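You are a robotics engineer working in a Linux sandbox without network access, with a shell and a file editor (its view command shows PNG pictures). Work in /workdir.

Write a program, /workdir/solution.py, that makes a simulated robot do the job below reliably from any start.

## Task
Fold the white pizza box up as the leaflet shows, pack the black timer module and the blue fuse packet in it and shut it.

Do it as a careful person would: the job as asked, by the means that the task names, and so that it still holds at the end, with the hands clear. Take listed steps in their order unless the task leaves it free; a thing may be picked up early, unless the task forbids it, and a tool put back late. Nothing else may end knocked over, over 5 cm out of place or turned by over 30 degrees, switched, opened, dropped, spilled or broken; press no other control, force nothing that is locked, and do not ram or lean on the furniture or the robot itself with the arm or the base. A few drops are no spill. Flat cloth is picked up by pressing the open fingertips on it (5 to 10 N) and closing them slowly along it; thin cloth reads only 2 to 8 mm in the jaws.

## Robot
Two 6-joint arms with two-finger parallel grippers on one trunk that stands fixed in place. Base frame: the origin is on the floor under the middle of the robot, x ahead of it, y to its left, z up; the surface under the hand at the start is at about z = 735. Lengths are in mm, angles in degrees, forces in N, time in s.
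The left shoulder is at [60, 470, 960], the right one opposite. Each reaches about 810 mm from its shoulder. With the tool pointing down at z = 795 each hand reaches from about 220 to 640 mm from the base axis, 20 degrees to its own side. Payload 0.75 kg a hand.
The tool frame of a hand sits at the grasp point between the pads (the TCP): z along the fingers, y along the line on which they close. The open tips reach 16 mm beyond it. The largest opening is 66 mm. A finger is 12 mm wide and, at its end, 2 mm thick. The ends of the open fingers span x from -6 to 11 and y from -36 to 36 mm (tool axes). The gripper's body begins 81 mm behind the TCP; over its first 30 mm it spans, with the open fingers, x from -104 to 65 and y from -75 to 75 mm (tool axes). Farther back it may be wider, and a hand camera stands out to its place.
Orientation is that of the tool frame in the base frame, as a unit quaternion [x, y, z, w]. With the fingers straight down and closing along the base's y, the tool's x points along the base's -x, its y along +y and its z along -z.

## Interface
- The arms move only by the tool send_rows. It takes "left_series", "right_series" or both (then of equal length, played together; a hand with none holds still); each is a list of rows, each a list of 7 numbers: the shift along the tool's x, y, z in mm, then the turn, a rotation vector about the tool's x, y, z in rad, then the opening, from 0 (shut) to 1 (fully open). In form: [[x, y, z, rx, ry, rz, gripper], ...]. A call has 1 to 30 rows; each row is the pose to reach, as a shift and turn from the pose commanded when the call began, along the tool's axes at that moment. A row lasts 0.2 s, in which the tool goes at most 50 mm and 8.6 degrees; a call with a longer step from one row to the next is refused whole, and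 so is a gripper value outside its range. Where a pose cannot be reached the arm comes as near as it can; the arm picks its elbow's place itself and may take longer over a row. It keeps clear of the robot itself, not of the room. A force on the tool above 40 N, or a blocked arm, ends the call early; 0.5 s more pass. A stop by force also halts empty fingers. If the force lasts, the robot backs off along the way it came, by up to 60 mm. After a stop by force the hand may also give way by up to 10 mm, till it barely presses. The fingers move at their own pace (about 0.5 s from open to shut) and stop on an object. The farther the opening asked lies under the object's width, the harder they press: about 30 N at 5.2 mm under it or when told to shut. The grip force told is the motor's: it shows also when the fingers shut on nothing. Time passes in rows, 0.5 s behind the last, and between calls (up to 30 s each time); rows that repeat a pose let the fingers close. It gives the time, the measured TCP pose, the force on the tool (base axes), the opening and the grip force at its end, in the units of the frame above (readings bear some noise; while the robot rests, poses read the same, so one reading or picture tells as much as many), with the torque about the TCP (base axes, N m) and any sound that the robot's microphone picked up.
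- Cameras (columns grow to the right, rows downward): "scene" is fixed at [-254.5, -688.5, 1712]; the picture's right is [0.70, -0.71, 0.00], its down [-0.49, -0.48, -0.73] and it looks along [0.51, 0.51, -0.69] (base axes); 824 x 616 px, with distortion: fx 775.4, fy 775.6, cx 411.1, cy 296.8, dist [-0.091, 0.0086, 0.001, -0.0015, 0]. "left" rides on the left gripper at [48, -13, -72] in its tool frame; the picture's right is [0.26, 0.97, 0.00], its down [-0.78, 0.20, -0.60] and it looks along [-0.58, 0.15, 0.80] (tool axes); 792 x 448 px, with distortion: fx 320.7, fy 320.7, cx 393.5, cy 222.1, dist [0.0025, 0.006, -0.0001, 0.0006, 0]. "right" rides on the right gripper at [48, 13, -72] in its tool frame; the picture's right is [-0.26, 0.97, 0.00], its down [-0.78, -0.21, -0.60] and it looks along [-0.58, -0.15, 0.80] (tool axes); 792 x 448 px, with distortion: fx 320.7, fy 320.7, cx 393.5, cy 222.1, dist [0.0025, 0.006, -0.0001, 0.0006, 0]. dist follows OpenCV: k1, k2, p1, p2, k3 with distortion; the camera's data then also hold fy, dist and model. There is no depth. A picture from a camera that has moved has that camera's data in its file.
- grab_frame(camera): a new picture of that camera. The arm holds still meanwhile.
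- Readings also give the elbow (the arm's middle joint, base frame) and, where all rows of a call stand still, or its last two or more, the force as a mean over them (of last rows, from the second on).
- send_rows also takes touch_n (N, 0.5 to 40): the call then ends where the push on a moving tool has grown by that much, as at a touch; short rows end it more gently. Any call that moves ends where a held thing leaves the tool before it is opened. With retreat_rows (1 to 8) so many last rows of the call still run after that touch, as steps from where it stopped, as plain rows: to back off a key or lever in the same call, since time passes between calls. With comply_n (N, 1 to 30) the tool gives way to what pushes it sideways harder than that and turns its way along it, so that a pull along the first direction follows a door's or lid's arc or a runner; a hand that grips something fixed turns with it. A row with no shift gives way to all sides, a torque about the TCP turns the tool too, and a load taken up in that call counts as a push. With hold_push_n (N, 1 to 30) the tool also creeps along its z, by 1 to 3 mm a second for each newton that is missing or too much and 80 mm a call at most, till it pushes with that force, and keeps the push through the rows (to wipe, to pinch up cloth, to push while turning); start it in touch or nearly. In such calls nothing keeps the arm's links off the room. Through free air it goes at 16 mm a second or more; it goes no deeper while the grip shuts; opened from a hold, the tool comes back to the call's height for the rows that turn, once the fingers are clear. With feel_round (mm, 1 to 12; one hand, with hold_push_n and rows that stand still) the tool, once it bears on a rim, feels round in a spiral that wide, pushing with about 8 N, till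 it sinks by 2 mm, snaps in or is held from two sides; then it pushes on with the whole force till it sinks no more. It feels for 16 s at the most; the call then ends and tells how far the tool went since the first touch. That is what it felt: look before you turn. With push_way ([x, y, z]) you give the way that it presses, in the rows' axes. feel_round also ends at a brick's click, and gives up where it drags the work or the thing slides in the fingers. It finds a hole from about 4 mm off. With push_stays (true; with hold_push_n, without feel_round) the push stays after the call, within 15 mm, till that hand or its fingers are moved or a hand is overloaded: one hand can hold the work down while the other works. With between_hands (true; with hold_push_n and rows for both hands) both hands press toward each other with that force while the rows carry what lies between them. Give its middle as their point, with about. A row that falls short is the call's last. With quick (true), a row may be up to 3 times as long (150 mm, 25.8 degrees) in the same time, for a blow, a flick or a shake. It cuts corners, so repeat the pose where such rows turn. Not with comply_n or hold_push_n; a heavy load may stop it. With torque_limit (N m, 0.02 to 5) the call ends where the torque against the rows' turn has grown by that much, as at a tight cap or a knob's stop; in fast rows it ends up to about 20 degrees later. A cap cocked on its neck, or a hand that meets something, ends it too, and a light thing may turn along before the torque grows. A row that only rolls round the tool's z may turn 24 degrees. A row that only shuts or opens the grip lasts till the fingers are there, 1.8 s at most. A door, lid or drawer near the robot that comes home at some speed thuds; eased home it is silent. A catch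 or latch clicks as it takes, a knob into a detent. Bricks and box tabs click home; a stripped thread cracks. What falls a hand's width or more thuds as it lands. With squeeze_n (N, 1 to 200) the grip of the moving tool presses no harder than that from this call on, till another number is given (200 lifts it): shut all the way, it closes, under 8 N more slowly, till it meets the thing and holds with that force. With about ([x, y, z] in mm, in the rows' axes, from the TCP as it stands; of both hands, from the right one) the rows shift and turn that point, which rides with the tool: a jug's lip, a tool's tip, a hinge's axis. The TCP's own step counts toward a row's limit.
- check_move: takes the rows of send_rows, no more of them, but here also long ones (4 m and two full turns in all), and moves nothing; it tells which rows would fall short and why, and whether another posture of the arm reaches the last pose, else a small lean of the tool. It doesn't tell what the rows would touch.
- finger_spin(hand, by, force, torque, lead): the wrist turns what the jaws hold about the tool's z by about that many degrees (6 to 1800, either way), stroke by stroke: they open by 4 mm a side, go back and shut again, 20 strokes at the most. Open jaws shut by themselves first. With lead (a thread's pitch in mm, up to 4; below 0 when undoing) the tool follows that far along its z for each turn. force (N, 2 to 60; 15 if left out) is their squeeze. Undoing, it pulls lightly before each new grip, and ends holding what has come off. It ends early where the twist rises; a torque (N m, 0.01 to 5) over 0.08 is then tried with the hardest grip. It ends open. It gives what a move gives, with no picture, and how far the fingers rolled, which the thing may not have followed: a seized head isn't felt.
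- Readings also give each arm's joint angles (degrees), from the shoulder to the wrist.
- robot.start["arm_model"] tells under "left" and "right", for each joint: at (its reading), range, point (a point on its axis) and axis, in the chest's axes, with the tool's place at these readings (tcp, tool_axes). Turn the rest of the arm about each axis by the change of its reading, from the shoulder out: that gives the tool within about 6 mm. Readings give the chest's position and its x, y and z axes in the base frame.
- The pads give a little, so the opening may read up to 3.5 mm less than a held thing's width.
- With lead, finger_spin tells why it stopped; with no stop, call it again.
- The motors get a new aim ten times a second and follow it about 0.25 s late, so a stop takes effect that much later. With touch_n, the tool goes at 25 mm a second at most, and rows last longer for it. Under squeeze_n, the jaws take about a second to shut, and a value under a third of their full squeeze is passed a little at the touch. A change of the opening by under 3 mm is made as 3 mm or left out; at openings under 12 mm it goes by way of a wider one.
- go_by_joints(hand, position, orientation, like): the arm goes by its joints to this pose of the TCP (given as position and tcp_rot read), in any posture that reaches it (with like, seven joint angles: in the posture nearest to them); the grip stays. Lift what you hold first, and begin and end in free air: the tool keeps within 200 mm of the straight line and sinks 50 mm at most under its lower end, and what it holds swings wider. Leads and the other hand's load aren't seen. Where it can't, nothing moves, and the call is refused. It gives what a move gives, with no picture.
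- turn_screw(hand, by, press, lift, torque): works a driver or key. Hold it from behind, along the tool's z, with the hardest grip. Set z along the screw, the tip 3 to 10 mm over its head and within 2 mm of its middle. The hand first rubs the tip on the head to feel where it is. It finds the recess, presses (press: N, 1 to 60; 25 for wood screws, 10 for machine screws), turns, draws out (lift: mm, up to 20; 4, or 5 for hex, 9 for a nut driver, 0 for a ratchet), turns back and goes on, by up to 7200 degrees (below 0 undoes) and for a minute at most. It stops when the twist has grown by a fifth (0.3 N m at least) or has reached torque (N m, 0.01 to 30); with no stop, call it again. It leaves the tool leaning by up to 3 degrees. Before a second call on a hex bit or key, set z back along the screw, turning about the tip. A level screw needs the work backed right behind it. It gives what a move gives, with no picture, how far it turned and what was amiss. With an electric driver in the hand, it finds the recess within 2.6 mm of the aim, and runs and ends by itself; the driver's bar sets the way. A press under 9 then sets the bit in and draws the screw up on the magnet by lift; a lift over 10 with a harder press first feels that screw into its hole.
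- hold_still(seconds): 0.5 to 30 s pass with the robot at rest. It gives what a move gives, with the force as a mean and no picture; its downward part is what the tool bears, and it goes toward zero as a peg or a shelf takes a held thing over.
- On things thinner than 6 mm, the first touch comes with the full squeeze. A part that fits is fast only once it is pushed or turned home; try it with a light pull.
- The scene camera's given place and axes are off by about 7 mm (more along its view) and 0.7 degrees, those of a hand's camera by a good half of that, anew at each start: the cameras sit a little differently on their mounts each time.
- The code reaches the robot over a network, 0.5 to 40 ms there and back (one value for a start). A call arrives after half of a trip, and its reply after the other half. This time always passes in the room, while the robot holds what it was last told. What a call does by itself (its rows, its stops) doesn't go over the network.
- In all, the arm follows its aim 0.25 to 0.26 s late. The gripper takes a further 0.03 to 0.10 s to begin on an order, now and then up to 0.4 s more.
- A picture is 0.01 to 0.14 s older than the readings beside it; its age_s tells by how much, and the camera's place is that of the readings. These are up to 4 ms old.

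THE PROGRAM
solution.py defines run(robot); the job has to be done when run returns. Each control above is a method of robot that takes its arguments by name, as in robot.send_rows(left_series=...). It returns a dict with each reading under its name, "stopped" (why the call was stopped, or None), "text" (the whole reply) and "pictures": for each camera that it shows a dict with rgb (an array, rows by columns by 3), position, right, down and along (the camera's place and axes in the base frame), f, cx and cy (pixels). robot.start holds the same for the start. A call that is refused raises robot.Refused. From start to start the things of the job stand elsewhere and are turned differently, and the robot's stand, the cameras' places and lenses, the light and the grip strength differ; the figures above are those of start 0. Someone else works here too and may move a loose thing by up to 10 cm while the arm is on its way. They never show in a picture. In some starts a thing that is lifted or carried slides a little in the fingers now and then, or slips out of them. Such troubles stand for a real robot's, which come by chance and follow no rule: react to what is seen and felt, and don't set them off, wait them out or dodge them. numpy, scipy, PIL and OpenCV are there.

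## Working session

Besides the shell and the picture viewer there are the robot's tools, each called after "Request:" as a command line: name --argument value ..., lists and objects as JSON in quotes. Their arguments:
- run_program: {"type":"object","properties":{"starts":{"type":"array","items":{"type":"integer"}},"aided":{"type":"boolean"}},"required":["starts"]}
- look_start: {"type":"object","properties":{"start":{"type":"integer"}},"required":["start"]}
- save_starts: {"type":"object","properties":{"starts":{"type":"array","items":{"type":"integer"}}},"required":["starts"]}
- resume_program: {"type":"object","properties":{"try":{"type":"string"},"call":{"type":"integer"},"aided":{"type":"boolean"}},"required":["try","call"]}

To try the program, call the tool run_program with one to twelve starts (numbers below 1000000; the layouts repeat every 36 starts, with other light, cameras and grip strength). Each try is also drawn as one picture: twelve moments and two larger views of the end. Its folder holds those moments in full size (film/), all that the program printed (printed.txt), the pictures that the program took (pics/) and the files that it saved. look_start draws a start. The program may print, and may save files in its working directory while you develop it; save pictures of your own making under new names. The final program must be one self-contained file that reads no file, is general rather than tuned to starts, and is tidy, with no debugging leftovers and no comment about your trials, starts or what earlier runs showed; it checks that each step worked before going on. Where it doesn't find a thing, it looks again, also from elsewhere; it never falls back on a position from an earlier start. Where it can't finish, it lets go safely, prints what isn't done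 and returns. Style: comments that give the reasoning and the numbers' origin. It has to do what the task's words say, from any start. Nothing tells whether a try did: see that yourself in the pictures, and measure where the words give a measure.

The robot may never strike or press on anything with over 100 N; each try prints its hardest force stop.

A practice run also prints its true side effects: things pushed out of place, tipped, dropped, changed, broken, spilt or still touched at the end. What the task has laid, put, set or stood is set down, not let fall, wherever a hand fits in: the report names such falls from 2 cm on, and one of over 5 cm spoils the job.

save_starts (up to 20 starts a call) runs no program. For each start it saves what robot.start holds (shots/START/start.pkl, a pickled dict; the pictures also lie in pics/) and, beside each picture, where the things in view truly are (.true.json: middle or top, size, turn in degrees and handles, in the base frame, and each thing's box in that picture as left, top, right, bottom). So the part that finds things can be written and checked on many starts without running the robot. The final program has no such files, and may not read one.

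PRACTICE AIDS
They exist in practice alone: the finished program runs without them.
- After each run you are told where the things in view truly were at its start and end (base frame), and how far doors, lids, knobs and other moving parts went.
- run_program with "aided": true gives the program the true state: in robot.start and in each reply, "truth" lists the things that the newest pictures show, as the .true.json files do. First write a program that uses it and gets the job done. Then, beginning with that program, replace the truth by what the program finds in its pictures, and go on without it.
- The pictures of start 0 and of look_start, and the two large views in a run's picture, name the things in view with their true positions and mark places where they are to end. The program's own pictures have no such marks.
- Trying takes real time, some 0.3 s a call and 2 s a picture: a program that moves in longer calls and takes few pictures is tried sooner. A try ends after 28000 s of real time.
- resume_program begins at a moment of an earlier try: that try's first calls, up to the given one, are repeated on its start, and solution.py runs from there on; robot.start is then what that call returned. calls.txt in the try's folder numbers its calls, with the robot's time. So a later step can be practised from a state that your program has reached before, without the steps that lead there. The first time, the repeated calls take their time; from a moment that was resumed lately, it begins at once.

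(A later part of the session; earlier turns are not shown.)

Request:
run_program --starts '[149,152,185,188]' --aided true

```text
start 149: the program ran to its end; ended at 1289 s after 583 calls; force stops 0; side effects: none; picture: runs/060_start149/film.png
truly, at the start (base frame, mm): white pizza box middle [389.0, 1.0, 736.0], turned -2.0 degrees; black timer module middle [470.0, -244.0, 752.0], turned -94.0 degrees; white pizza box inside top [389.0, 2.0, 738.0], turned -2.0 degrees; blue fuse packet middle [390.0, -239.0, 752.0], turned -94.0 degrees; yellow towel middle [609.0, -437.0, 759.0], its own corners [[627.0, -353.0, 738.0], [683.0, -443.0, 740.0], [641.0, -587.0, 748.0], [632.0, -372.0, 775.0]], 24% lying open; white pizza box left side middle [276.0, 5.0, 736.0], turned to 0.0 degrees (shut 90.0, open 0.0); white pizza box left back ear middle [279.0, 87.0, 736.0], turned to 0.0 degrees (shut 90.0, open 0.0); small goods board middle [425.0, -241.0, 739.0], turned -94.0 degrees; white pizza box back wall middle [392.0, 84.0, 736.0], turned to -0.0 degrees (shut 90.0, open 0.0); white pizza box left lid wing middle [292.0, 168.0, 736.0], turned to 0.0 degrees (shut 90.0, open 0.0); white pizza box left front ear middle [273.0, -80.0, 736.0], turned to -0.0 degrees (shut 90.0, open 0.0); white pizza box lid middle [395.0, 162.0, 736.0], turned to -0.0 degrees (shut 90.0, open 0.0); white pizza box front wall middle [386.0, -82.0, 736.0], turned to -0.0 degrees (shut 90.0, open 0.0); white pizza box wall top middle [385.0, -107.0, 736.0], turned to -0.0 degrees (shut 90.0, open 0.0); white pizza box inner wall middle [384.0, -132.0, 736.0], turned to 0.0 degrees (shut 90.0, open 0.0); white pizza box lid flap middle [397.0, 235.0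, 736.0], turned to 0.0 degrees (shut 90.0, open 0.0)
truly, at the end (base frame, mm): white pizza box middle [348.0, -34.0, 736.0], turned -10.0 degrees; white pizza box inside top [349.0, -32.0, 738.0], turned -10.0 degrees; white pizza box wall top middle [338.0, -92.0, 780.0], turned to 80.7 degrees (shut 90.0, open 0.0); white pizza box front wall middle [338.0, -95.0, 758.0], turned to 89.4 degrees (shut 90.0, open 0.0); white pizza box inner wall middle [339.0, -88.0, 759.0], turned to 98.2 degrees (shut 90.0, open 0.0); white pizza box lid flap middle [340.0, -84.0, 756.0], turned to 83.5 degrees (shut 90.0, open 0.0); white pizza box lid middle [350.0, -27.0, 776.0], turned to 96.0 degrees (shut 90.0, open 0.0); white pizza box left lid wing middle [266.0, -15.0, 760.0], turned to 97.5 degrees (shut 90.0, open 0.0); white pizza box left side middle [258.0, -19.0, 758.0], turned to 90.4 degrees (shut 90.0, open 0.0); white pizza box right lid wing middle [433.0, -43.0, 760.0], turned to 99.2 degrees (shut 90.0, open 0.0); white pizza box right side middle [439.0, -50.0, 758.0], turned to 89.8 degrees (shut 90.0, open 0.0); white pizza box left back ear middle [292.0, 35.0, 758.0], turned to 89.4 degrees (shut 90.0, open 0.0); white pizza box back wall middle [359.0, 28.0, 758.0], turned to 87.3 degrees (shut 90.0, open 0.0); small goods board middle [425.0, -241.0, 739.0], turned -94.0 degrees
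truly, parts that move: white pizza box left side turns from 90 (shut) to 0 (open) degrees: 0 at the start, 0 to 140.6 on the way, 90.4 at the end; white pizza box left back ear turns from 90 (shut) to 0 (open) degrees: 0 at the start, -13.1 to 153.4 on the way, 89.4 at the end; white pizza box back wall turns from 90 (shut) to 0 (open) degrees: -0 at the start, -0.7 to 90.6 on the way, 87.3 at the end; white pizza box left lid wing turns from 90 (shut) to 0 (open) degrees: 0 at the start, 0 to 164.9 on the way, 97.5 at the end; white pizza box left front ear turns from 90 (shut) to 0 (open) degrees: -0 at the start, -13.2 to 146.6 on the way, 89.6 at the end; white pizza box lid turns from 90 (shut) to 0 (open) degrees: -0 at the start, -0.2 to 96 on the way, 96 at the end; white pizza box front wall turns from 90 (shut) to 0 (open) degrees: -0 at the start, -0.1 to 91.6 on the way, 89.4 at the end; white pizza box wall top turns from 90 (shut) to 0 (open) degrees: -0 at the start, -0 to 80.9 on the way, 80.7 at the end

start 152: the program ran to its end; ended at 1470 s after 643 calls; force stops 1, the hardest at 40 N; side effects: none; picture: runs/060_start152/film.png
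truly, at the start (base frame, mm): white pizza box middle [438.0, 47.0, 736.0], turned -2.0 degrees; black timer module middle [412.0, -228.0, 752.0], turned 80.0 degrees; white pizza box inside top [438.0, 49.0, 738.0], turned -2.0 degrees; blue fuse packet middle [490.0, -242.0, 752.0], turned 80.0 degrees; small goods board middle [456.0, -236.0, 739.0], turned 80.0 degrees; white pizza box left side middle [324.0, 52.0, 736.0], turned to 0.0 degrees (shut 90.0, open 0.0); white pizza box inner wall middle [432.0, -86.0, 736.0], turned to 0.0 degrees (shut 90.0, open 0.0); white pizza box left front ear middle [321.0, -34.0, 736.0], turned to -0.0 degrees (shut 90.0, open 0.0); white pizza box left back ear middle [328.0, 134.0, 736.0], turned to 0.0 degrees (shut 90.0, open 0.0); white pizza box wall top middle [433.0, -61.0, 736.0], turned to -0.0 degrees (shut 90.0, open 0.0); white pizza box front wall middle [434.0, -36.0, 736.0], turned to -0.0 degrees (shut 90.0, open 0.0); white pizza box left lid wing middle [342.0, 215.0, 736.0], turned to 0.0 degrees (shut 90.0, open 0.0); white pizza box back wall middle [441.0, 130.0, 736.0], turned to -0.0 degrees (shut 90.0, open 0.0); white pizza box right front ear middle [547.0, -43.0, 736.0], turned to -0.0 degrees (shut 90.0, open 0.0); white pizza box lid middle [444.0, 208.0, 736.0], turned to -0.0 degrees (shut 90.0, open 0.0); white pizza box right side middle [551.0, 42.0, 736.0], turned to 0.0 degrees (shut 90.0, open 0.0)
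truly, at the end (base frame, mm): white pizza box middle [401.0, -37.0, 736.0], turned 28.0 degrees; white pizza box inside top [400.0, -36.0, 738.0], turned 28.0 degrees; white pizza box wall top middle [429.0, -89.0, 780.0], turned to 83.3 degrees (shut 90.0, open 0.0); white pizza box left front ear middle [372.0, -119.0, 758.0], turned to 89.5 degrees (shut 90.0, open 0.0); white pizza box left lid wing middle [324.0, -73.0, 762.0], turned to 97.7 degrees (shut 90.0, open 0.0); white pizza box left side middle [321.0, -81.0, 758.0], turned to 89.7 degrees (shut 90.0, open 0.0); white pizza box lid middle [398.0, -31.0, 778.0], turned to 94.7 degrees (shut 90.0, open 0.0); white pizza box inner wall middle [427.0, -85.0, 759.0], turned to 95.7 degrees (shut 90.0, open 0.0); white pizza box lid flap middle [425.0, -81.0, 758.0], turned to 84.9 degrees (shut 90.0, open 0.0); white pizza box front wall middle [431.0, -91.0, 758.0], turned to 89.3 degrees (shut 90.0, open 0.0); white pizza box left back ear middle [314.0, -17.0, 758.0], turned to 89.3 degrees (shut 90.0, open 0.0); white pizza box back wall middle [371.0, 18.0, 758.0], turned to 87.2 degrees (shut 90.0, open 0.0); small goods board middle [455.0, -236.0, 739.0], turned 80.0 degrees; white pizza box right lid wing middle [475.0, 8.0, 762.0], turned to 92.0 degrees (shut 90.0, open 0.0); white pizza box right side middle [482.0, 6.0, 758.0], turned to 90.5 degrees (shut 90.0, open 0.0); yellow towel middle [659.0, -387.0, 759.0], its own corners [[677.0, -303.0, 738.0], [733.0, -393.0, 740.0], [691.0, -537.0, 748.0], [682.0, -322.0, 775.0]], 24% lying open
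truly, parts that move: white pizza box left side turns from 90 (shut) to 0 (open) degrees: 0 at the start, 0 to 140.7 on the way, 89.7 at the end; white pizza box inner wall turns from 90 (shut) to 0 (open) degrees: 0 at the start, 0 to 109.9 on the way, 95.7 at the end; white pizza box left front ear turns from 90 (shut) to 0 (open) degrees: -0 at the start, -13.4 to 146.1 on the way, 89.5 at the end; white pizza box left back ear turns from 90 (shut) to 0 (open) degrees: 0 at the start, -13.4 to 153.6 on the way, 89.3 at the end; white pizza box wall top turns from 90 (shut) to 0 (open) degrees: -0 at the start, -0 to 83.3 on the way, 83.3 at the end; white pizza box front wall turns from 90 (shut) to 0 (open) degrees: -0 at the start, -1.1 to 91.5 on the way, 89.3 at the end; white pizza box left lid wing turns from 90 (shut) to 0 (open) degrees: 0 at the start, 0 to 165.9 on the way, 97.7 at the end; white pizza box back wall turns from 90 (shut) to 0 (open) degrees: -0 at the start, -4.1 to 90.6 on the way, 87.2 at the end

start 185: the program ran to its end; ended at 1323 s after 565 calls; force stops 0; side effects: none; picture: runs/060_start185/film.png
truly, at the start (base frame, mm): white pizza box middle [389.0, 1.0, 736.0], turned -2.0 degrees; black timer module middle [470.0, -244.0, 752.0], turned -94.0 degrees; white pizza box inside top [389.0, 2.0, 738.0], turned -2.0 degrees; blue fuse packet middle [390.0, -239.0, 752.0], turned -94.0 degrees; small goods board middle [425.0, -241.0, 739.0], turned -94.0 degrees; yellow towel middle [609.0, -437.0, 759.0], its own corners [[627.0, -353.0, 738.0], [683.0, -443.0, 740.0], [641.0, -587.0, 748.0], [632.0, -372.0, 775.0]], 24% lying open; white pizza box inner wall middle [384.0, -132.0, 736.0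], turned to 0.0 degrees (shut 90.0, open 0.0); white pizza box wall top middle [385.0, -107.0, 736.0], turned to -0.0 degrees (shut 90.0, open 0.0); white pizza box left side middle [276.0, 5.0, 736.0], turned to 0.0 degrees (shut 90.0, open 0.0); white pizza box right front ear middle [499.0, -89.0, 736.0], turned to -0.0 degrees (shut 90.0, open 0.0); white pizza box left back ear middle [279.0, 87.0, 736.0], turned to 0.0 degrees (shut 90.0, open 0.0); white pizza box front wall middle [386.0, -82.0, 736.0], turned to -0.0 degrees (shut 90.0, open 0.0); white pizza box left front ear middle [273.0, -80.0, 736.0], turned to -0.0 degrees (shut 90.0, open 0.0); white pizza box back wall middle [392.0, 84.0, 736.0], turned to -0.0 degrees (shut 90.0, open 0.0); white pizza box left lid wing middle [292.0, 168.0, 736.0], turned to 0.0 degrees (shut 90.0, open 0.0); white pizza box lid middle [395.0, 162.0, 736.0], turned to -0.0 degrees (shut 90.0, open 0.0)
truly, at the end (base frame, mm): white pizza box middle [399.0, -37.0, 736.0], turned 24.0 degrees; white pizza box inside top [399.0, -35.0, 738.0], turned 24.0 degrees; white pizza box wall top middle [423.0, -90.0, 780.0], turned to 81.9 degrees (shut 90.0, open 0.0); white pizza box left front ear middle [364.0, -117.0, 758.0], turned to 89.5 degrees (shut 90.0, open 0.0); white pizza box left lid wing middle [321.0, -67.0, 761.0], turned to 101.1 degrees (shut 90.0, open 0.0); white pizza box lid middle [397.0, -31.0, 777.0], turned to 95.2 degrees (shut 90.0, open 0.0); white pizza box left side middle [316.0, -74.0, 758.0], turned to 89.8 degrees (shut 90.0, open 0.0); white pizza box inner wall middle [422.0, -87.0, 759.0], turned to 97.1 degrees (shut 90.0, open 0.0); white pizza box front wall middle [425.0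, -93.0, 758.0], turned to 89.4 degrees (shut 90.0, open 0.0); white pizza box lid flap middle [420.0, -83.0, 757.0], turned to 84.4 degrees (shut 90.0, open 0.0); white pizza box left back ear middle [314.0, -11.0, 758.0], turned to 89.6 degrees (shut 90.0, open 0.0); white pizza box back wall middle [374.0, 20.0, 758.0], turned to 87.3 degrees (shut 90.0, open 0.0); small goods board middle [425.0, -241.0, 739.0], turned -94.0 degrees; white pizza box right lid wing middle [474.0, 2.0, 761.0], turned to 100.0 degrees (shut 90.0, open 0.0); white pizza box right side middle [483.0, 0.0, 758.0], turned to 90.0 degrees (shut 90.0, open 0.0); yellow towel middle [609.0, -437.0, 759.0], its own corners [[627.0, -353.0, 738.0], [683.0, -443.0, 740.0], [641.0, -587.0, 748.0], [632.0, -372.0, 775.0]], 24% lying open
truly, parts that move: white pizza box inner wall turns from 90 (shut) to 0 (open) degrees: 0 at the start, 0 to 120.4 on the way, 97.1 at the end; white pizza box wall top turns from 90 (shut) to 0 (open) degrees: -0 at the start, -0 to 82.2 on the way, 81.9 at the end; white pizza box left side turns from 90 (shut) to 0 (open) degrees: 0 at the start, 0 to 142.4 on the way, 89.8 at the end; white pizza box right front ear turns from 90 (shut) to 0 (open) degrees: -0 at the start, -9.8 to 146 on the way, 89.5 at the end; white pizza box left back ear turns from 90 (shut) to 0 (open) degrees: 0 at the start, -18 to 153 on the way, 89.6 at the end; white pizza box front wall turns from 90 (shut) to 0 (open) degrees: -0 at the start, -0.1 to 91.9 on the way, 89.4 at the end; white pizza box left front ear turns from 90 (shut) to 0 (open) degrees: -0 at the start, -18.1 to 145.8 on the way, 89.5 at the end; white pizza box back wall turns from 90 (shut) to 0 (open) degrees: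 -0 at the start, -2 to 90.6 on the way, 87.3 at the end

start 188: the program ran to its end; ended at 1510 s after 638 calls; force stops 0; side effects: none; picture: runs/060_start188/film.png
truly, at the start (base frame, mm): white pizza box middle [438.0, 47.0, 736.0], turned -2.0 degrees; black timer module middle [412.0, -228.0, 752.0], turned 80.0 degrees; white pizza box inside top [438.0, 49.0, 738.0], turned -2.0 degrees; blue fuse packet middle [490.0, -242.0, 752.0], turned 80.0 degrees; small goods board middle [456.0, -236.0, 739.0], turned 80.0 degrees; white pizza box inner wall middle [432.0, -86.0, 736.0], turned to 0.0 degrees (shut 90.0, open 0.0); white pizza box wall top middle [433.0, -61.0, 736.0], turned to -0.0 degrees (shut 90.0, open 0.0); white pizza box front wall middle [434.0, -36.0, 736.0], turned to -0.0 degrees (shut 90.0, open 0.0); white pizza box left front ear middle [321.0, -34.0, 736.0], turned to -0.0 degrees (shut 90.0, open 0.0); white pizza box right front ear middle [547.0, -43.0, 736.0], turned to -0.0 degrees (shut 90.0, open 0.0); white pizza box left side middle [324.0, 52.0, 736.0], turned to 0.0 degrees (shut 90.0, open 0.0); white pizza box left back ear middle [328.0, 134.0, 736.0], turned to 0.0 degrees (shut 90.0, open 0.0); white pizza box left lid wing middle [342.0, 215.0, 736.0], turned to 0.0 degrees (shut 90.0, open 0.0); white pizza box right side middle [551.0, 42.0, 736.0], turned to 0.0 degrees (shut 90.0, open 0.0); yellow towel middle [659.0, -387.0, 759.0], its own corners [[677.0, -303.0, 738.0], [733.0, -393.0, 740.0], [691.0, -537.0, 748.0], [682.0, -322.0, 775.0]], 24% lying open; white pizza box back wall middle [441.0, 130.0, 736.0], turned to -0.0 degrees (shut 90.0, open 0.0)
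truly, at the end (base frame, mm): white pizza box inside top [409.0, -87.0, 738.0], turned -11.0 degrees; white pizza box wall top middle [397.0, -146.0, 780.0], turned to 89.4 degrees (shut 90.0, open 0.0); white pizza box front wall middle [396.0, -150.0, 758.0], turned to 89.3 degrees (shut 90.0, open 0.0); white pizza box inner wall middle [398.0, -143.0, 758.0], turned to 89.7 degrees (shut 90.0, open 0.0); white pizza box lid flap middle [398.0, -138.0, 757.0], turned to 84.2 degrees (shut 90.0, open 0.0); white pizza box lid middle [410.0, -82.0, 777.0], turned to 95.3 degrees (shut 90.0, open 0.0); white pizza box left lid wing middle [326.0, -67.0, 761.0], turned to 95.1 degrees (shut 90.0, open 0.0); white pizza box left side middle [319.0, -71.0, 758.0], turned to 89.8 degrees (shut 90.0, open 0.0); small goods board middle [456.0, -237.0, 739.0], turned 79.0 degrees; white pizza box right lid wing middle [495.0, -101.0, 761.0], turned to 90.2 degrees (shut 90.0, open 0.0); white pizza box right side middle [498.0, -107.0, 758.0], turned to 90.1 degrees (shut 90.0, open 0.0); white pizza box back wall middle [421.0, -28.0, 758.0], turned to 87.3 degrees (shut 90.0, open 0.0); yellow towel middle [659.0, -387.0, 759.0], its own corners [[677.0, -303.0, 738.0], [733.0, -393.0, 740.0], [691.0, -537.0, 748.0], [682.0, -322.0, 775.0]], 24% lying open
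truly, parts that move: white pizza box inner wall turns from 90 (shut) to 0 (open) degrees: 0 at the start, 0 to 110.1 on the way, 89.7 at the end; white pizza box wall top turns from 90 (shut) to 0 (open) degrees: -0 at the start, -0.1 to 92.2 on the way, 89.4 at the end; white pizza box front wall turns from 90 (shut) to 0 (open) degrees: -0 at the start, -0.8 to 90.9 on the way, 89.3 at the end; white pizza box left front ear turns from 90 (shut) to 0 (open) degrees: -0 at the start, -19.4 to 145.9 on the way, 89.5 at the end; white pizza box right front ear turns from 90 (shut) to 0 (open) degrees: -0 at the start, -25.4 to 142.7 on the way, 89.5 at the end; white pizza box left side turns from 90 (shut) to 0 (open) degrees: 0 at the start, 0 to 142.8 on the way, 89.8 at the end; white pizza box left back ear turns from 90 (shut) to 0 (open) degrees: 0 at the start, -19.3 to 151.9 on the way, 89.3 at the end; white pizza box left lid wing turns from 90 (shut) to 0 (open) degrees: 0 at the start, 0 to 162.9 on the way, 95.1 at the end
```

```bash
cd /workdir; ./sum.py 060; cmp <(cut -d' ' -f1,4 runs/059_start149/calls.txt) <(cut -d' ' -f1,4 runs/060_start149/calls.txt);  cmp <(cut -d' ' -f1,4 runs/059_start152/calls.txt) <(cut -d' ' -f1,4 runs/060_start152/calls.txt)
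```

```text
== start149 @386,-3,-2 S>388,10,-33(miss 21/96) S>389,12,-62(miss 24/93) S>385,11,-92(miss 23/96) liftsi-[17r]=4 liftsi-[15r]=15 liftsi+[20l]=14 foldsi-[10l]=83 foldsi+[7r]=83(s83,83) fe+[4r]=84 fe-[4l]=85 be-[6l]=88 be+[6r]=87 tipfr[3l]=18(s83,84) D>400,80,-129 <click, click> rollfr[0l]=89/81/98#260 D>381,121,170 tipfl[12l]=17 foldfl[4r]=52 tipwi-[3l]=18 D>380,117,-170 tipwi+[13l]=17 foldwi+[7r]=100 D>359,102,160 foldwi-[9r]=99 D>423,100,140 D>460,82,90 D>442,58,41 D>378,2,10 D>362,-17,0 raisba[10l]=44/0/52/98/100#469 pack[10r]=#502 D>340,-37,-11 nofind nofind pack[10r]=#547 shutli[17l]=87/96/84/98/99#577 @345,-37,-10 | stage 8 done, robot 1274 s, real 1366 s
== start152 @440,46,-3 !!row 3 (left hand): 40 N !! S>444,46,-5(miss 88/94) S>451,40,-34(miss 19/88) S>432,37,-55(miss 17/72) S>407,19,-68 liftsi-[6r]=14 liftsi+[12l]=15 foldsi-[8l]=84 foldsi+[6r]=85(s84,85) fe+[9r]=83 D>403,40,-20 D>404,22,-9 fe-[8r]=85 be-[19l]=88 D>400,118,20 be+[9l]=88 D>400,82,-10 tipfr[10l]=18(s84,85) D>422,-2,-60 <click, click> rollfr[-1r]=89/83/96#314 D>441,2,20 D>501,-37,50 tipfl[10r]=17 foldfl[7l]=52 D>402,-40,-40 tipwi-[12r]=18 D>404,140,-150 tipwi+[13l]=18 D>400,160,-170 foldwi+[9r]=93 D>419,97,150 foldwi-[10r]=99 D>460,60,90 D>425,-20,40 D>404,-38,31 raisba[3l]=46/0/52/99/93#538 !!the timer module is no longer where it was!! pack[13r]=#549 pack[11r]=#574 pack[3r]=#605 shutli[7l]=87/95/85/98/92#637 @404,-37,28 | stage 8 done, robot 1439 s, real 1546 s
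== start185 @386,-3,-2 S>386,12,-26(miss 13/73) S>392,14,-53(miss 22/85) S>392,17,-83(miss 21/93) S>384,16,-98 liftsi-[17r]=15 liftsi+[20l]=14 foldsi-[9l]=84 foldsi+[10r]=82(s84,82) fe+[3r]=85 fe-[6l]=84 be-[5l]=87 be+[9r]=88 tipfr[6r]=20(s83,82) D>423,38,-120 <click, click> rollfr[-1l]=89/82/97#254 D>381,119,-170 D>380,120,170 tipfl[12l]=18 foldfl[4r]=54 tipwi-[5l]=17 D>381,117,-171 tipwi+[12l]=18 foldwi+[7r]=101 D>361,103,160 foldwi-[9r]=102 be+[16l]=89 D>441,60,120 D>442,-2,50 D>400,-40,30 raisba[8l]=45/0/54/102/101#460 !!the timer module is no longer where it was!! pack[13r]=#472 pack[11r]=#498 nofind nofind pack[3r]=#527 shutli[8l]=87/95/84/101/100(moved 17)#559 @397,-41,24 | stage 8 done, robot 1289 s, real 1399 s
== start188 @441,47,-3 S>452,45,-34(miss 18/94) S>432,37,-55(miss 18/71) S>408,20,-69 liftsi-[5r]=14 liftsi+[12l]=14 foldsi-[8l]=85 foldsi+[5r]=86(s85,86) fe+[7r]=84 D>421,40,40 {#169 [-0.8 -0.5 -0.1] ba-3 li+3 fe++7 299/341 0.3s BAD} fe-[16r]=84 be-[5l]=87 be+[5l]=88 D>422,42,-9 tipfr[9l]=20(s84,86) D>401,20,-10 <click, click> rollfr[-2r]=89/90/89#285 D>498,-34,51 tipfl[6r]=17 foldfl[6l]=54 D>403,-39,-30 tipwi-[8r]=18 D>400,137,-150 tipwi+[13l]=18 foldwi+[4r]=94 D>422,100,150 foldwi-[8r]=97 D>460,38,60 D>405,-21,30 raisba[6l]=40/0/54/97/94#472 !!the timer module is no longer where it was!! pack[10r]=#485 pack[9r]=#515 D>402,-21,-40 D>397,-18,-60 pack[8r]=#568 D>401,-18,-20 !!the flap did not go in!! shutli[13l]=51/46/54/97/93(moved 73)#599 shutli[5l]=87/95/84/95/90#632 @412,-89,-12 | stage 8 done, robot 1477 s, real 1661 s
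/dev/fd/63 /dev/fd/62 differ: byte 1019, line 77
/dev/fd/63 /dev/fd/62 differ: byte 779, line 59
```

```bash
cd /workdir; grep -n "STEP shut" -A32 runs/060_start188/log.txt | cut -c1-200 | head -60; cat tmp/t20.py; ./py tmp/t20.py 060_start188 578 600 x
```

```text
159:STEP shut lid 13 ['left', (1, -15), [(1, 15)]]
160-    glance 584 right 21/30 [-0.4 -0.7 -0.1] off [-0.5 -0.6 -0.1] to-6 in+6 li+5
161-    glance 586 left 0/0 [0. 0. 0.] off [-0.5 -0.6 -0.2] to-6 in+6 li+5
162-    steer 18.0 [ 6.1 -5. ] [-1.5  0.6]
163-    steer 29.1 [-3.3 -1.9] [-1.6  1.3]
164-Trying again: the flap did not go in
165-  look 599 fr=89 to=90 in=90 ba=51 li=46 fl=54 si-=90 fe-=90 be-=89 wi-=97 si+=90 fe+=90 be+=88 wi+=93 |[409.1 -88.1 -12.6] off [-0.2  2.   0.2] to-6 in+6 93/126 25.9s 
166:STEP shut lid 5 ['left', (1, -15), [(1, 0)]]
167-    glance 604 right 23/38 [-0.7 -2.2 -0.2] off [-0.9 -0.2  0. ] to-7 in+6
168-    glance 606 left 2/3 [-0.  -0.1 -0. ] off [-0.9 -0.3 -0.1] to-6 in+6
169-    steer 1.6 [0.5 0.4] [-1.6  0.5]
170-    steer 1.9 [0.  0.7] [-1.   0.8]
171-    steer 1.8 [-0.1 -0. ] [-0.1  1.6]
172-    steer 1.0 [-0.   0.3] [-0.4  1.3]
173-    steer 1.2 [0.3 0.6] [-0.5  1.1]
174-    steer 1.3 [0.7 0.8] [-0.4  0.9]
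175-    steer 1.5 [1.1 1.6] [-0.3 -0.4]
176-    steer 2.3 [1.8 1.2] [-0.7 -0.8]
177-    steer 1.9 [3.2 0.1] [-1.4  0.1]
178-    steer 1.2 [2.8 0.3] [-1.7  0.1]
179-  look 632 fr=89 to=89 in=90 ba=87 li=95 fl=84 si-=90 fe-=90 be-=89 wi-=95 si+=90 fe+=90 be+=89 wi+=90 |[411.8 -88.8 -11.6] off [-1.4 -0.6 -0.1] to-6 in+6 283/381 19.1s 
180--- stage 8 done, robot 1477 s, real 1661 s
181-  look 636 fr=89 to=89 in=90 ba=87 li=95 fl=84 si-=90 fe-=90 be-=89 wi-=95 si+=90 fe+=90 be+=89 wi+=90 |[411.8 -88.8 -11.6] off [ 0.2 -0.9  0. ] to-6 in+6 287/356 0.2s 
182--- all done
from lib import *
import sys
run,a,b=sys.argv[1],int(sys.argv[2]),int(sys.argv[3])
d=glob.glob(f'/workdir/runs/{run}*')[0];rec=pickle.load(open(d+'/rec.pkl','rb'));st=pickle.load(open(d+'/state.pkl','rb'))
n0=int(re.search(r'RESUME=\((\d+)',open(d+'/solution.py').read())[1]) if 'RESUME=(' in open(d+'/solution.py').read() else 0
reply={}
m=max(k for k in st['marks'] if k<=a);box=Box(*st['truth'][m])
for i,(k,kw,r) in enumerate(rec):
    reply={**reply,**r};n=i+1+n0
    if a<=n<=b:
        bot=_B() if 0 else type('B',(),{})();bot.reply=reply;s=f'{n} {k[:5]} {len(kw.get("left_series",[]))}/{len(kw.get("right_series",[]))} t{reply["time_s"]:.0f}'
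        for h in('left','right'):
            arm=Arm(bot,h);arm.cal=st['cal'][h=='right'];s+=f' | {box.local(arm.point())} w{arm.width:.0f} F{np.array(reply[h+"_ft_force"])@box.R}'
        t={e['name'].replace('white pizza box ',''):e for e in r.get('truth') or []}
        s+=' '+' '.join(f"{''.join(w[0] for w in n.split())}{t[n]['now']:.0f}" for n in(('front wall','wall top','inner wall','left side','right side','left front ear','right front ear') if len(sys.argv)<5 else ('back wall','lid','lid flap','left lid wing','right lid wing','left side','right side')) if n in t)
        print(s)
578 send_ 5/0 t1336 | [-67.7 -56.1  66.5] w28 F[-0.1 -0.2 -3.4] | [ 256.5 -259.9  249.2] w66 F[0.2 1.1 0.2] bw40 l1 llw97 ls90 rs90
579 send_ 30/30 t1342 | [-121.7   18.5  250. ] w66 F[5.  0.  0.7] | [ 78.  -88.1 270.1] w66 F[ 0.8 -3.2 -1.6] bw40 l1 lf54 llw97 rlw94 ls90
580 send_ 7/7 t1344 | [-148.6   39.8  269.5] w66 F[5.3 0.3 0.3] | [ 77.9 -87.7 270.7] w66 F[ 0.8 -3.1 -1. ] bw40 l1 lf54 llw97 rlw94 ls90
581 grab_ 0/0 t1344 | [-148.6   39.8  269.5] w66 F[5.3 0.3 0.3] | [ 77.9 -87.7 270.7] w66 F[ 0.8 -3.1 -1. ] bw40 l1 lf54 llw97 rlw94 ls90
582 grab_ 0/0 t1344 | [-148.6   39.8  269.5] w66 F[5.3 0.3 0.3] | [ 77.9 -87.7 270.7] w66 F[ 0.8 -3.1 -1. ] bw40 l1 lf54 llw97 rlw94 ls90
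583 send_ 27/27 t1360 | [-141.6  176.2   89.6] w60 F[ 0.5 -0.1  1.5] | [ 39.8 -41.6  67.8] w0 F[0.8 0.2 1.7] l1 lf54 llw97 rlw94 ls90 rs90
584 grab_ 0/0 t1360 | [-141.6  176.2   89.6] w60 F[ 0.5 -0.1  1.5] | [ 39.8 -41.6  67.8] w0 F[0.8 0.2 1.7] l1 lf54 llw97 rlw94 ls90 rs90
585 send_ 0/6 t1362 | [-142.3  176.7   88.2] w60 F[1.4 0.4 1.4] | [ 39.5 -43.1  46.4] w0 F[ 0.2 -1.6 17. ] l1 lf54 llw97 rlw94 ls90 rs90
586 grab_ 0/0 t1362 | [-142.3  176.7   88.2] w60 F[1.4 0.4 1.4] | [ 39.5 -43.1  46.4] w0 F[ 0.2 -1.6 17. ] l1 lf54 llw97 rlw94 rs90
587 send_ 4/0 t1364 | [-131.8  161.1   70.5] w60 F[0.1 0.2 0.3] | [ 39.4 -43.   46.5] w0 F[-0.4 -1.9 16.2] l1 lf54 llw97 rlw94 rs90
588 send_ 30/0 t1370 | [-19.6  20.9  72.9] w60 F[1.2 0.1 3.9] | [ 39.5 -42.8  46.6] w0 F[ 0.9 -3.1 17.9] bw86 l65 lf44 llw97 rlw94
589 send_ 8/0 t1372 | [-22.9  28.1  68.3] w53 F[-16.9  -4.3  21.4] | [ 39.5 -43.   46.4] w0 F[ 1.  -2.2 17.4] bw91 l58 lf57 llw97 rlw94
590 send_ 0/11 t1375 | [-19.8  30.2  69.2] w53 F[-7.4 -2.  15.4] | [ 47.7 -50.6 114. ] w0 F[ 0.2 -0.7 -2.5] bw91 l58 lf54 llw97 rlw94 rs90
591 send_ 2/2 t1376 | [-19.7  30.5  69.2] w53 F[-6.8 -2.  14.7] | [ 39.7 -43.1 108.5] w0 F[ 0.2 -2.8  1.5] bw91 l58 lf54 llw97 rlw94
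592 send_ 2/2 t1377 | [-19.6  31.4  67.1] w52 F[-1.9 -4.8 24.5] | [ 39.6 -41.1 109.4] w0 F[ 0.8 -2.3  1.1] bw89 l72 lf54 llw97 rlw94
593 send_ 2/2 t1378 | [-20.7  33.1  65.3] w51 F[-1.8 -4.9 26.9] | [ 40.1 -41.5 108. ] w0 F[-0.7  0.4  1.9] bw86 l85 lf52 llw97 rlw94
594 send_ 2/2 t1379 | [-20.3  33.3  65.8] w51 F[-4.6 -7.4 26.7] | [ 39.9 -42.5 107.7] w0 F[-0.5 -1.1  0. ] bw86 l85 lf52 llw97 rlw94
595 send_ 2/2 t1380 | [-19.8  37.   65.8] w52 F[-4.7 -8.1 22.2] | [ 40.9 -43.5  98. ] w0 F[0.1 0.6 1.8] bw86 l85 lf52 llw97 rlw94
596 send_ 2/2 t1380 | [-34.3  68.2  41.5] w54 F[-1.1 -1.   1.5] | [ 42.5 -42.9  97.3] w0 F[-0.4  1.1  1.3] bw81 l65 lf47 llw97 rlw93 rs90
597 send_ 9/9 t1383 | [-43.9  47.1 123.1] w66 F[ 0.5 -0.1 -2.5] | [ 60.5 -54.9 169. ] w14 F[-0.4 -0.9 -2.2] bw51 l46 lf54 llw97 rlw93
598 send_ 30/30 t1390 | [-145.6   43.2  270.8] w66 F[ 1.8  0.7 -0.8] | [ 79.8 -87.4 271.1] w66 F[-0.5  0.4 -2.1] bw51 l46 lf54 llw97 rlw93 rs90
599 send_ 2/2 t1390 | [-145.9   42.7  270.7] w66 F[ 2.   0.1 -0.3] | [ 79.8 -87.4 271.1] w66 F[ 0.4  0.1 -2.7] bw51 l46 lf54 llw97 rlw93 rs90
600 grab_ 0/0 t1390 | [-145.9   42.7  270.7] w66 F[ 2.   0.1 -0.3] | [ 79.8 -87.4 271.1] w66 F[ 0.4  0.1 -2.7] l46 lf54 llw97 rlw93 ls90 rs90
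```

```bash
cd /workdir; cat src/b_arm.py
```

```text
# ---------------------------------------------------------------- the arms
# Link lengths and joint ranges are those of robot.start["arm_model"]; its third joint is fixed.
SHOULDER = {'left': np.array([60., 470, 960]), 'right': np.array([60., -470, 960])}
SIGN = {'left': -1, 'right': 1}
UPPER_ARM, FOREARM, HAND = np.array([59.5, 0, 300]), 300., 200.
LIMITS = np.array([[-170, -100, 6, -170, 0, -170], [170, 68, 174, 170, 120, 170]])
REACH = 588.    # shoulder to wrist; nearer to the full 605 the arm can no longer press
# The hand cameras' places and axes in the tool frame, as the pictures' own data give them.
MOUNT = {'left': (np.array([48.15, -12.8, -72.4]), rmat([-31.17, -24.01, 72.39])),
         'right': (np.array([48.2, 12.83, -73.5]), rmat([-25.67, -33.43, 100.87]))}
GIVE = np.array([.8, .25, .3, 1., .8, 3.])    # degrees that each joint yields per N m
OPEN = 66.
AMPLE = 25.    # more room than this is no better


def finger(side, width=OPEN):
    """Middle of the end of a finger's inner face, in the tool frame."""
    return np.array([3.25, side * width / 2, 15.9])


TIP = finger(0)


def low_corner(R):
    """Where the shut fingertips, 10 by 3 mm at their end, touch a level surface."""
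    corners = TIP + np.array([[x, y, 0] for x in (-5, 5) for y in (-1.5, 1.5)])
    height = corners @ R[2]
    return corners[height < height.min() + .2].mean(0)


def chain(hand, q):
    """Tool position and axes for six joint angles, and each joint's axis and a point on it."""
    s, shoulder = SIGN[hand], SHOULDER[hand]
    waist, lift, bend, roll, pitch, spin = rmat(np.array([s * Z, Y, Y, s * Z, Y, s * Z]) * q[:, None])
    elbow = shoulder + waist @ lift @ UPPER_ARM
    fore = waist @ lift @ bend
    wrist = elbow + FOREARM * fore[:, 2]
    R = fore @ roll @ pitch @ spin
    axes = np.array([s * Z, waist[:, 1], waist[:, 1], s * fore[:, 2], (fore @ roll)[:, 1], s * R[:, 2]])
    return wrist + HAND * R[:, 2], R, axes, np.array([shoulder, shoulder, elbow, wrist, wrist, wrist])


def solve(hand, p, R):
    """Elbow-up joint angles for any array of tool poses, and the reach that each needs."""
    d = p - HAND * R[..., 2] - SHOULDER[hand]
    reach, upper, kink = norm(d, axis=-1), norm(UPPER_ARM), atand(UPPER_ARM[0], UPPER_ARM[2])
    span = np.clip(reach, 50, upper + FOREARM - .5)
    waist = atand(d[..., 1], d[..., 0])
    lift = atand(np.hypot(d[..., 0], d[..., 1]), d[..., 2]) - kink
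    lift -= np.degrees(np.arccos((upper ** 2 + span ** 2 - FOREARM ** 2) / (2 * upper * span)))
    bend = 180 + kink - np.degrees(np.arccos((upper ** 2 + FOREARM ** 2 - span ** 2) / (2 * upper * FOREARM)))
    cw, sw, cp, sp = (f(a)[..., None] for a in (waist, lift + bend) for f in (cosd, sind))
    out = cw * R[..., 0, :] + sw * R[..., 1, :]
    mx, my, mz = cp * out - sp * R[..., 2, :], cw * R[..., 1, :] - sw * R[..., 0, :], sp * out + cp * R[..., 2, :]
    roll, spin = atand(my[..., 2], mx[..., 2]), atand(mz[..., 1], -mz[..., 0])
    pitch = np.degrees(np.arccos(np.clip(mz[..., 2], -1, 1)))
    s = SIGN[hand]
    return np.stack([s * waist, lift, bend, s * roll, pitch, s * spin], -1), reach


def joint_room(hand, p, R):
    """How far, in mm or degrees, each of an array of strokes stays inside reach and joint ranges,
    less a little for a wrist that has to turn far."""
    q, reach = solve(hand, p, R)
    q = np.unwrap(q, period=360, axis=-2)
    room = np.minimum(REACH - reach, np.minimum(q - LIMITS[0], LIMITS[1] - q).min(-1) - 8).min(-1)
    return np.minimum(room, AMPLE) - (np.abs(q[..., 3]) / 20 + np.abs(q[..., 5]) / 50).mean(-1)


# Balls (x, y, z, radius; tool frame) that cover the gripper's rail, motor, camera and wrist,
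# and one finger, whose y counts from its inner face.
BODY = np.array([(x, y, -93, 20) for x in (-17, 17) for y in (-58, -29, 0, 29, 58)] + [
    (-82, 0, -120, 30), (-45, 0, -130, 22), (50, 0, -77, 22), (0, 0, -130, 30), (0, 0, -168, 32), (0, 0, -200, 36)], float)
FINGER = np.array([(0, 12, -55, 24), (1, 6, -28, 16), (2, 3, -8, 11)], float)


def hand_balls(p, R, width):
    fingers = FINGER + [0, width / 2, 0, 0]
    balls = np.vstack([BODY, fingers, fingers * [1, -1, 1, 1]])
    balls[:, :3] = p + balls[:, :3] @ R.T
    return balls


def gaps(A, B):
    """Least distance between each of the sets of balls A and each of the sets B."""
    b = B.reshape(-1, 4)
    return np.array([((cdist(a[:, :3], b[:, :3]) - a[:, 3:]).min(0) - b[:, 3]).reshape(B.shape[:2]).min(1, initial=99) for a in A])


class Pose:
    """Put the tool's point `at` on `point`, with these axes and this opening, and push with `load`."""

    def __init__(self, point, R, at=TIP, width=0., load=np.zeros(3)):
        self.point, self.R, self.at, self.width, self.load = point, R, at, width, load
        self.p = point - R @ at

    def but(self, shift=0., **changes):
        given = dict(point=self.point + shift, R=self.R, at=self.at, width=self.width, load=self.load)
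        return Pose(**{**given, **changes})

    def slack(self, shift=0., **changes):
        return self.but(shift, load=np.zeros(3), **changes)

    def balls(self):
        return hand_balls(self.p, self.R, self.width)


class Arm:
    """One arm, commanded in true poses.

    The readings are off by fixed errors, held in `cal`: six joint offsets, the camera mount's shift
    and turn, and the shoulder's shift and tilt.
    """

    def __init__(self, bot, hand):
        self.bot, self.hand, self.cal = bot, hand, np.zeros(17)
        self.forget()

    def read(self, name):
        return np.array(self.bot.reply[f'{self.hand}_{name}'], float)

    @property
    def q(self):
        return np.delete(self.read('joint angles'), 2)

    @property
    def width(self):
        return float(self.read('grip_width'))

    def tool(self, q=None, cal=None):
        """True position and axes of the tool at these joint readings."""
        q, cal = self.q if q is None else q, self.cal if cal is None else cal
        p, R = chain(self.hand, q + cal[:6])[:2]
        tilt, shoulder = rmat([*cal[15:], 0]), SHOULDER[self.hand]
        return shoulder + cal[12:15] + tilt @ (p - shoulder), tilt @ R

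    def camera(self, q=None, cal=None):
        cal = self.cal if cal is None else cal
        (p, R), (place, axes) = self.tool(q, cal), MOUNT[self.hand]
        return p + R @ (place + cal[6:9]), R @ rmat(cal[9:12]) @ axes

    def balls(self, poses):
        """For each pose, balls that cover the hand and the front half of the forearm."""
        out = []
        for pose in poses:
            elbow, wrist = chain(self.hand, self.joints_for(pose))[3][2:4]
            out.append(np.vstack([pose.balls(), [[*(wrist + (elbow - wrist) * t), 36] for t in (.15, .3, .45)]]))
        return np.array(out)

    def point(self, at=TIP):
        p, R = self.tool()
        return p + R @ at

    def short(self):
        return norm(self.point(self.goal.at) - self.goal.point)

    def joints_for(self, pose, like=None):
        tilt, shoulder = rmat([*self.cal[15:], 0]), SHOULDER[self.hand]
        q = solve(self.hand, shoulder + tilt.T @ (pose.p - self.cal[12:15] - shoulder), tilt.T @ pose.R)[0] - self.cal[:6]
        if like is None:
            return q
        wrists = like + wrap(np.array([q, q * [1, 1, 1, 1, -1, 1] + [0, 0, 0, 180, -2 * self.cal[4], 180]]) - like)
        return wrists[np.abs(wrists - like).sum(1).argmin()]

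    def aim(self, q, pose):
        """Joint aims that bring the soft arm to q under its weight and load, and each joint's friction lag.

        The factors are degrees per metre of lever, fitted to the readings of moves through free air.
        """
        p, R, axes, points = chain(self.hand, q)

        def lever(x):
            return np.cross(axes, (x - points) / 1000)
        elbow, wrist, hand = (-lever(x)[:, 2] for x in (points[2], points[3], points[3] + R @ [-25, 0, 100]))
        sag = elbow * [0, 1.44, 0, 0, 0, 0] + wrist * [0, -.2, 1.05, 0, 0, 0] + hand * [0, 2, 1, 6.2, 3.3, 0]
        lag = np.array([.25, .18 + 1.15 * abs(hand[1]), .5, .16, .18, .33])
        return q - sag + GIVE * (lever(p + R @ pose.at) @ pose.load), lag

    def forget(self):
        """Take the arm's present pose as its goal."""
        self.goal = Pose(self.point(), self.tool()[1], TIP, self.width)
        self.last_aim = self.aim(self.q, self.goal)[0]
        self.heading, self.trim = np.zeros(6), np.zeros(6)
        self.sent = chain(self.hand, self.last_aim)[:2]

    def commands(self, poses):
        """The poses to command, in the frame of the readings; each joint is led by its friction lag."""
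        out, q = [(*self.sent, self.goal.width)], self.q
        for pose in poses:
            q = self.joints_for(pose, q)
            aim, lag = self.aim(q, pose)
            self.heading = np.clip(self.heading + (aim - self.last_aim) / .08, -1, 1)
            self.last_aim, self.goal = aim, pose
            out.append((*chain(self.hand, aim + lag * self.heading + self.trim)[:2], pose.width))
        return out

    def rows(self, commands):
        (p0, R0), self.sent = self.sent, commands[-1][:2]
        return [[*(R0.T @ (p - p0)).tolist(), *np.radians(rvec(R0.T @ R)).tolist(), float(np.clip(width / OPEN, 0, 1))]
                for p, R, width in commands]

    def settle(self):
        """Nudge the joints that friction has left short, till the point is within 1 mm of its goal.
        More than 12 N is not friction but something in the way."""
        for _ in range(3):
            if self.short() < 1 or norm(self.read('ft_force')) > 12:
                return
            error = self.joints_for(self.goal, self.q) - self.q
            off = np.abs(error) > .09
            self.trim += np.where(off & (np.sign(error) * self.heading > .9), np.clip(error, -.5, .5), 0)
            self.heading = np.where(off, np.sign(error), self.heading)
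            Path(self).wait(1).play()

    def pinch(self, pose, squeeze):
        Path(self).through([pose]).wait(2).play(squeeze_n=squeeze)
        if self.width < .7:    # card reads 1.5 mm or more
            raise Trouble('there is no card between the fingers')


class Path(list):
    """Poses for one arm, one for each row of 0.2 s."""

    def __init__(self, arm):
        super().__init__()
        self.arm = arm

    @property
    def end(self):
        return self[-1] if self else self.arm.goal

    def through(self, poses):
        self.extend(poses)
        return self

    def wait(self, rows):
        return self.through([self.end] * rows)

    def to(self, pose, rows=None):
        """Straight to a pose, by default at 25 mm and 5.5 degrees a row."""
        start = self.end
        a, turn = start.p + start.R @ pose.at, rvec(start.R.T @ pose.R)
        rows = rows or 1 + int(max(norm(pose.point - a) / 25, norm(turn) / 5.5))
        return self.through(Pose(a + (pose.point - a) * t, start.R @ rmat(turn * t), pose.at, pose.width,
                                 start.load + (pose.load - start.load) * t) for t in np.arange(1, rows + 1) / rows)

    def by(self, shift, rows=None, **changes):
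        return self.to(self.end.slack(shift, **changes), rows)

    def relax(self):
        return self.by(0, 2)

    def over(self, pose, height):
        """Up to `height`, across by the joints, and down. The wrist turns at the end of the way that is
        nearer to the arm's own side, where it has room."""
        arm = self.arm
        arm.trim[:] = 0
        a, b = (x.slack(Z * max(0, TABLE + height - (x.p + x.R @ TIP)[2])) for x in (self.end, pose))
        if a.p[2] > self.end.p[2] + 1:
            self.to(a)
        q0, q1 = arm.q, arm.joints_for(b)
        for passed in (*self[::4], a):    # the wrist may have turned far on the path so far
            q0 = arm.joints_for(passed, q0)
        early = (a.p[1] - b.p[1]) * SIGN[arm.hand] < 0
        rows = 1 + int(max(norm(b.p - a.p) / 36, np.abs(q1 - q0)[3:].max() / 5.5))
        for t in np.arange(1, rows + 1) / rows:
            wrist = min(1, t / .75) if early else max(0, (t - .25) / .75)
            p, R = arm.tool(q0 + (q1 - q0) * np.repeat([t, wrist], 3))
            self.append(Pose(p + Z * max(0, a.p[2] + (b.p[2] - a.p[2]) * t - p[2]), R, np.zeros(3), pose.width))
        return self.to(pose.slack())

    def play(self, *others, **options):
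        self.arm.bot.play([path for path in (self, *others) if path], **options)


class Bot:
    ROWS = 30    # the most that one call takes

    def __init__(self, robot):
        self.robot, self.reply, self.heard = robot, dict(robot.start), ''
        self.arms = self.left, self.right = Arm(self, 'left'), Arm(self, 'right')
        self.restate()

    def other(self, arm):
        return self.right if arm is self.left else self.left

    def call(self, control, **arguments):
        try:
            reply = getattr(self.robot, control)(**arguments)
        except self.robot.Refused as refusal:
            raise Trouble(f'{control} was refused: {refusal}')
        self.reply.update(reply)
        self.heard += str(reply.get('heard', ''))
        return reply

    def hold(self, seconds):
        self.call('hold_still', seconds=seconds)

    def restate(self):
        """Rows count from the commanded pose, which is unknown at the start and after a stop, so set it anew.
        A stop meanwhile resets both arms again."""
        for _ in range(4):
            stopped = False
            for arm in self.arms:
                try:
                    stopped |= bool(self.call('go_by_joints', hand=arm.hand, position=arm.sent[0].tolist(),
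                                              orientation=Rotation.from_matrix(arm.sent[1]).as_quat().tolist(),
                                              like=np.insert(arm.q, 2, 0).tolist()).get('stopped'))
                except Trouble:
                    arm.sent = arm.read('position'), Rotation.from_quat(arm.read('tcp_rot')).as_matrix()
            if not stopped:
                return

    def spacing(self, paths):
        """Distance between the arms for each pose of the left one and each of the right one."""
        own = {path.arm: path for path in paths}
        return gaps(*(arm.balls([arm.goal, *own.get(arm, ())]) for arm in self.arms))

    def routes(self, goals, height):
        """Ways for arms to their goals, the quickest first, each with the room that it has to spare.
        One arm may wait for the other, or both may go round by their own sides."""
        for wide in (0, 60, 130):
            paths = [Path(arm) for arm in self.arms]
            for arm, path in zip(self.arms, paths):
                if arm in goals and wide:
                    side, lift = -SIGN[arm.hand] * wide * Y, max(0, TABLE + height - path.end.point[2])
                    path.by(Z * lift).by(side).over(goals[arm].slack(side + Z * max(0, TABLE + height - goals[arm].point[2])), height)
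                if arm in goals:
                    path.over(goals[arm], height)
            spacing, rows = self.spacing(paths), np.arange(sum(map(len, paths)) + 1)
            for waits in ((0, 0), (7, 0), (0, 7), (len(paths[1]), 0), (0, len(paths[0]))):
                least = spacing[tuple(np.clip(rows - wait, 0, len(path)) for wait, path in zip(waits, paths))].min()
                yield (least - min(20, spacing[0, 0] - 1, spacing[-1, -1] - 1),
                       [Path(path.arm).wait(wait).through(path).wait(1) for wait, path in zip(waits, paths) if path])

    def travel(self, goals, height):
        """Take arms to their goals in free air, 20 mm apart if they can: the robot's own check lets the hands touch."""
        options = []
        for spare, paths in self.routes(goals, height):
            options.append((spare, paths))
            if spare > 0:
                break
        self.play(max(options, key=lambda option: option[0])[1])
        if any(arm.short() > 10 for arm in goals):
            self.restate()

    def keep_apart(self, paths):
        """The hands themselves touch when the balls that cover them are 2 mm apart or less."""
        spacing = self.spacing(paths)
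        return spacing[tuple(np.minimum(np.arange(max(spacing.shape)), n - 1) for n in spacing.shape)].min() >= min(3, spacing[0, 0] - 1)

    def play(self, paths, laden=False, **options):
        """Play paths together, with rows split where they would exceed the robot's 50 mm or 8.6 degrees."""
        if not self.keep_apart(paths):
            raise Trouble('the arms would touch')
        length = max(map(len, paths), default=0)
        coarse = {path.arm: path.arm.commands(path.wait(length - len(path))) for path in paths}
        fine = {arm: [] for arm in coarse}
        for i in range(length):
            moves = {arm: (c[i + 1][0] - c[i][0], rvec(c[i][1].T @ c[i + 1][1])) for arm, c in coarse.items()}
            parts = 1 + int(max(max(norm(shift) / 46, norm(turn) / 8) for shift, turn in moves.values()))
            for arm, (shift, turn) in moves.items():
                (p, R, _), width = coarse[arm][i], coarse[arm][i + 1][2]
                fine[arm] += [(p + shift * t, R @ rmat(turn * t), width) for t in np.arange(1, parts + 1) / parts]
        done, length = 0, max(map(len, fine.values()), default=0)
        while done < length:
            series = {f'{arm.hand}_series': arm.rows(commands[done:done + self.ROWS]) for arm, commands in fine.items()}
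            reply = self.call('send_rows', **series, **options)
            faults = [text for key, text in reply.items() if 'out of reach' in key or key == 'stopped' and text]
            if not faults:
                done += self.ROWS
            elif len(faults) == 1 and 'left the tool' in faults[0] and not laden:
                # Card that slides off a finger stops the call too, which matters only to a laden hand.
                done += min(int(re.search(r'row (\d+)', faults[0])[1]), length - done)
                for arm, commands in fine.items():
                    arm.sent = commands[done - 1][:2]
                self.restate()
            else:
                for arm in self.arms:
                    arm.forget()
                self.restate()
                raise Trouble(faults[0])
```

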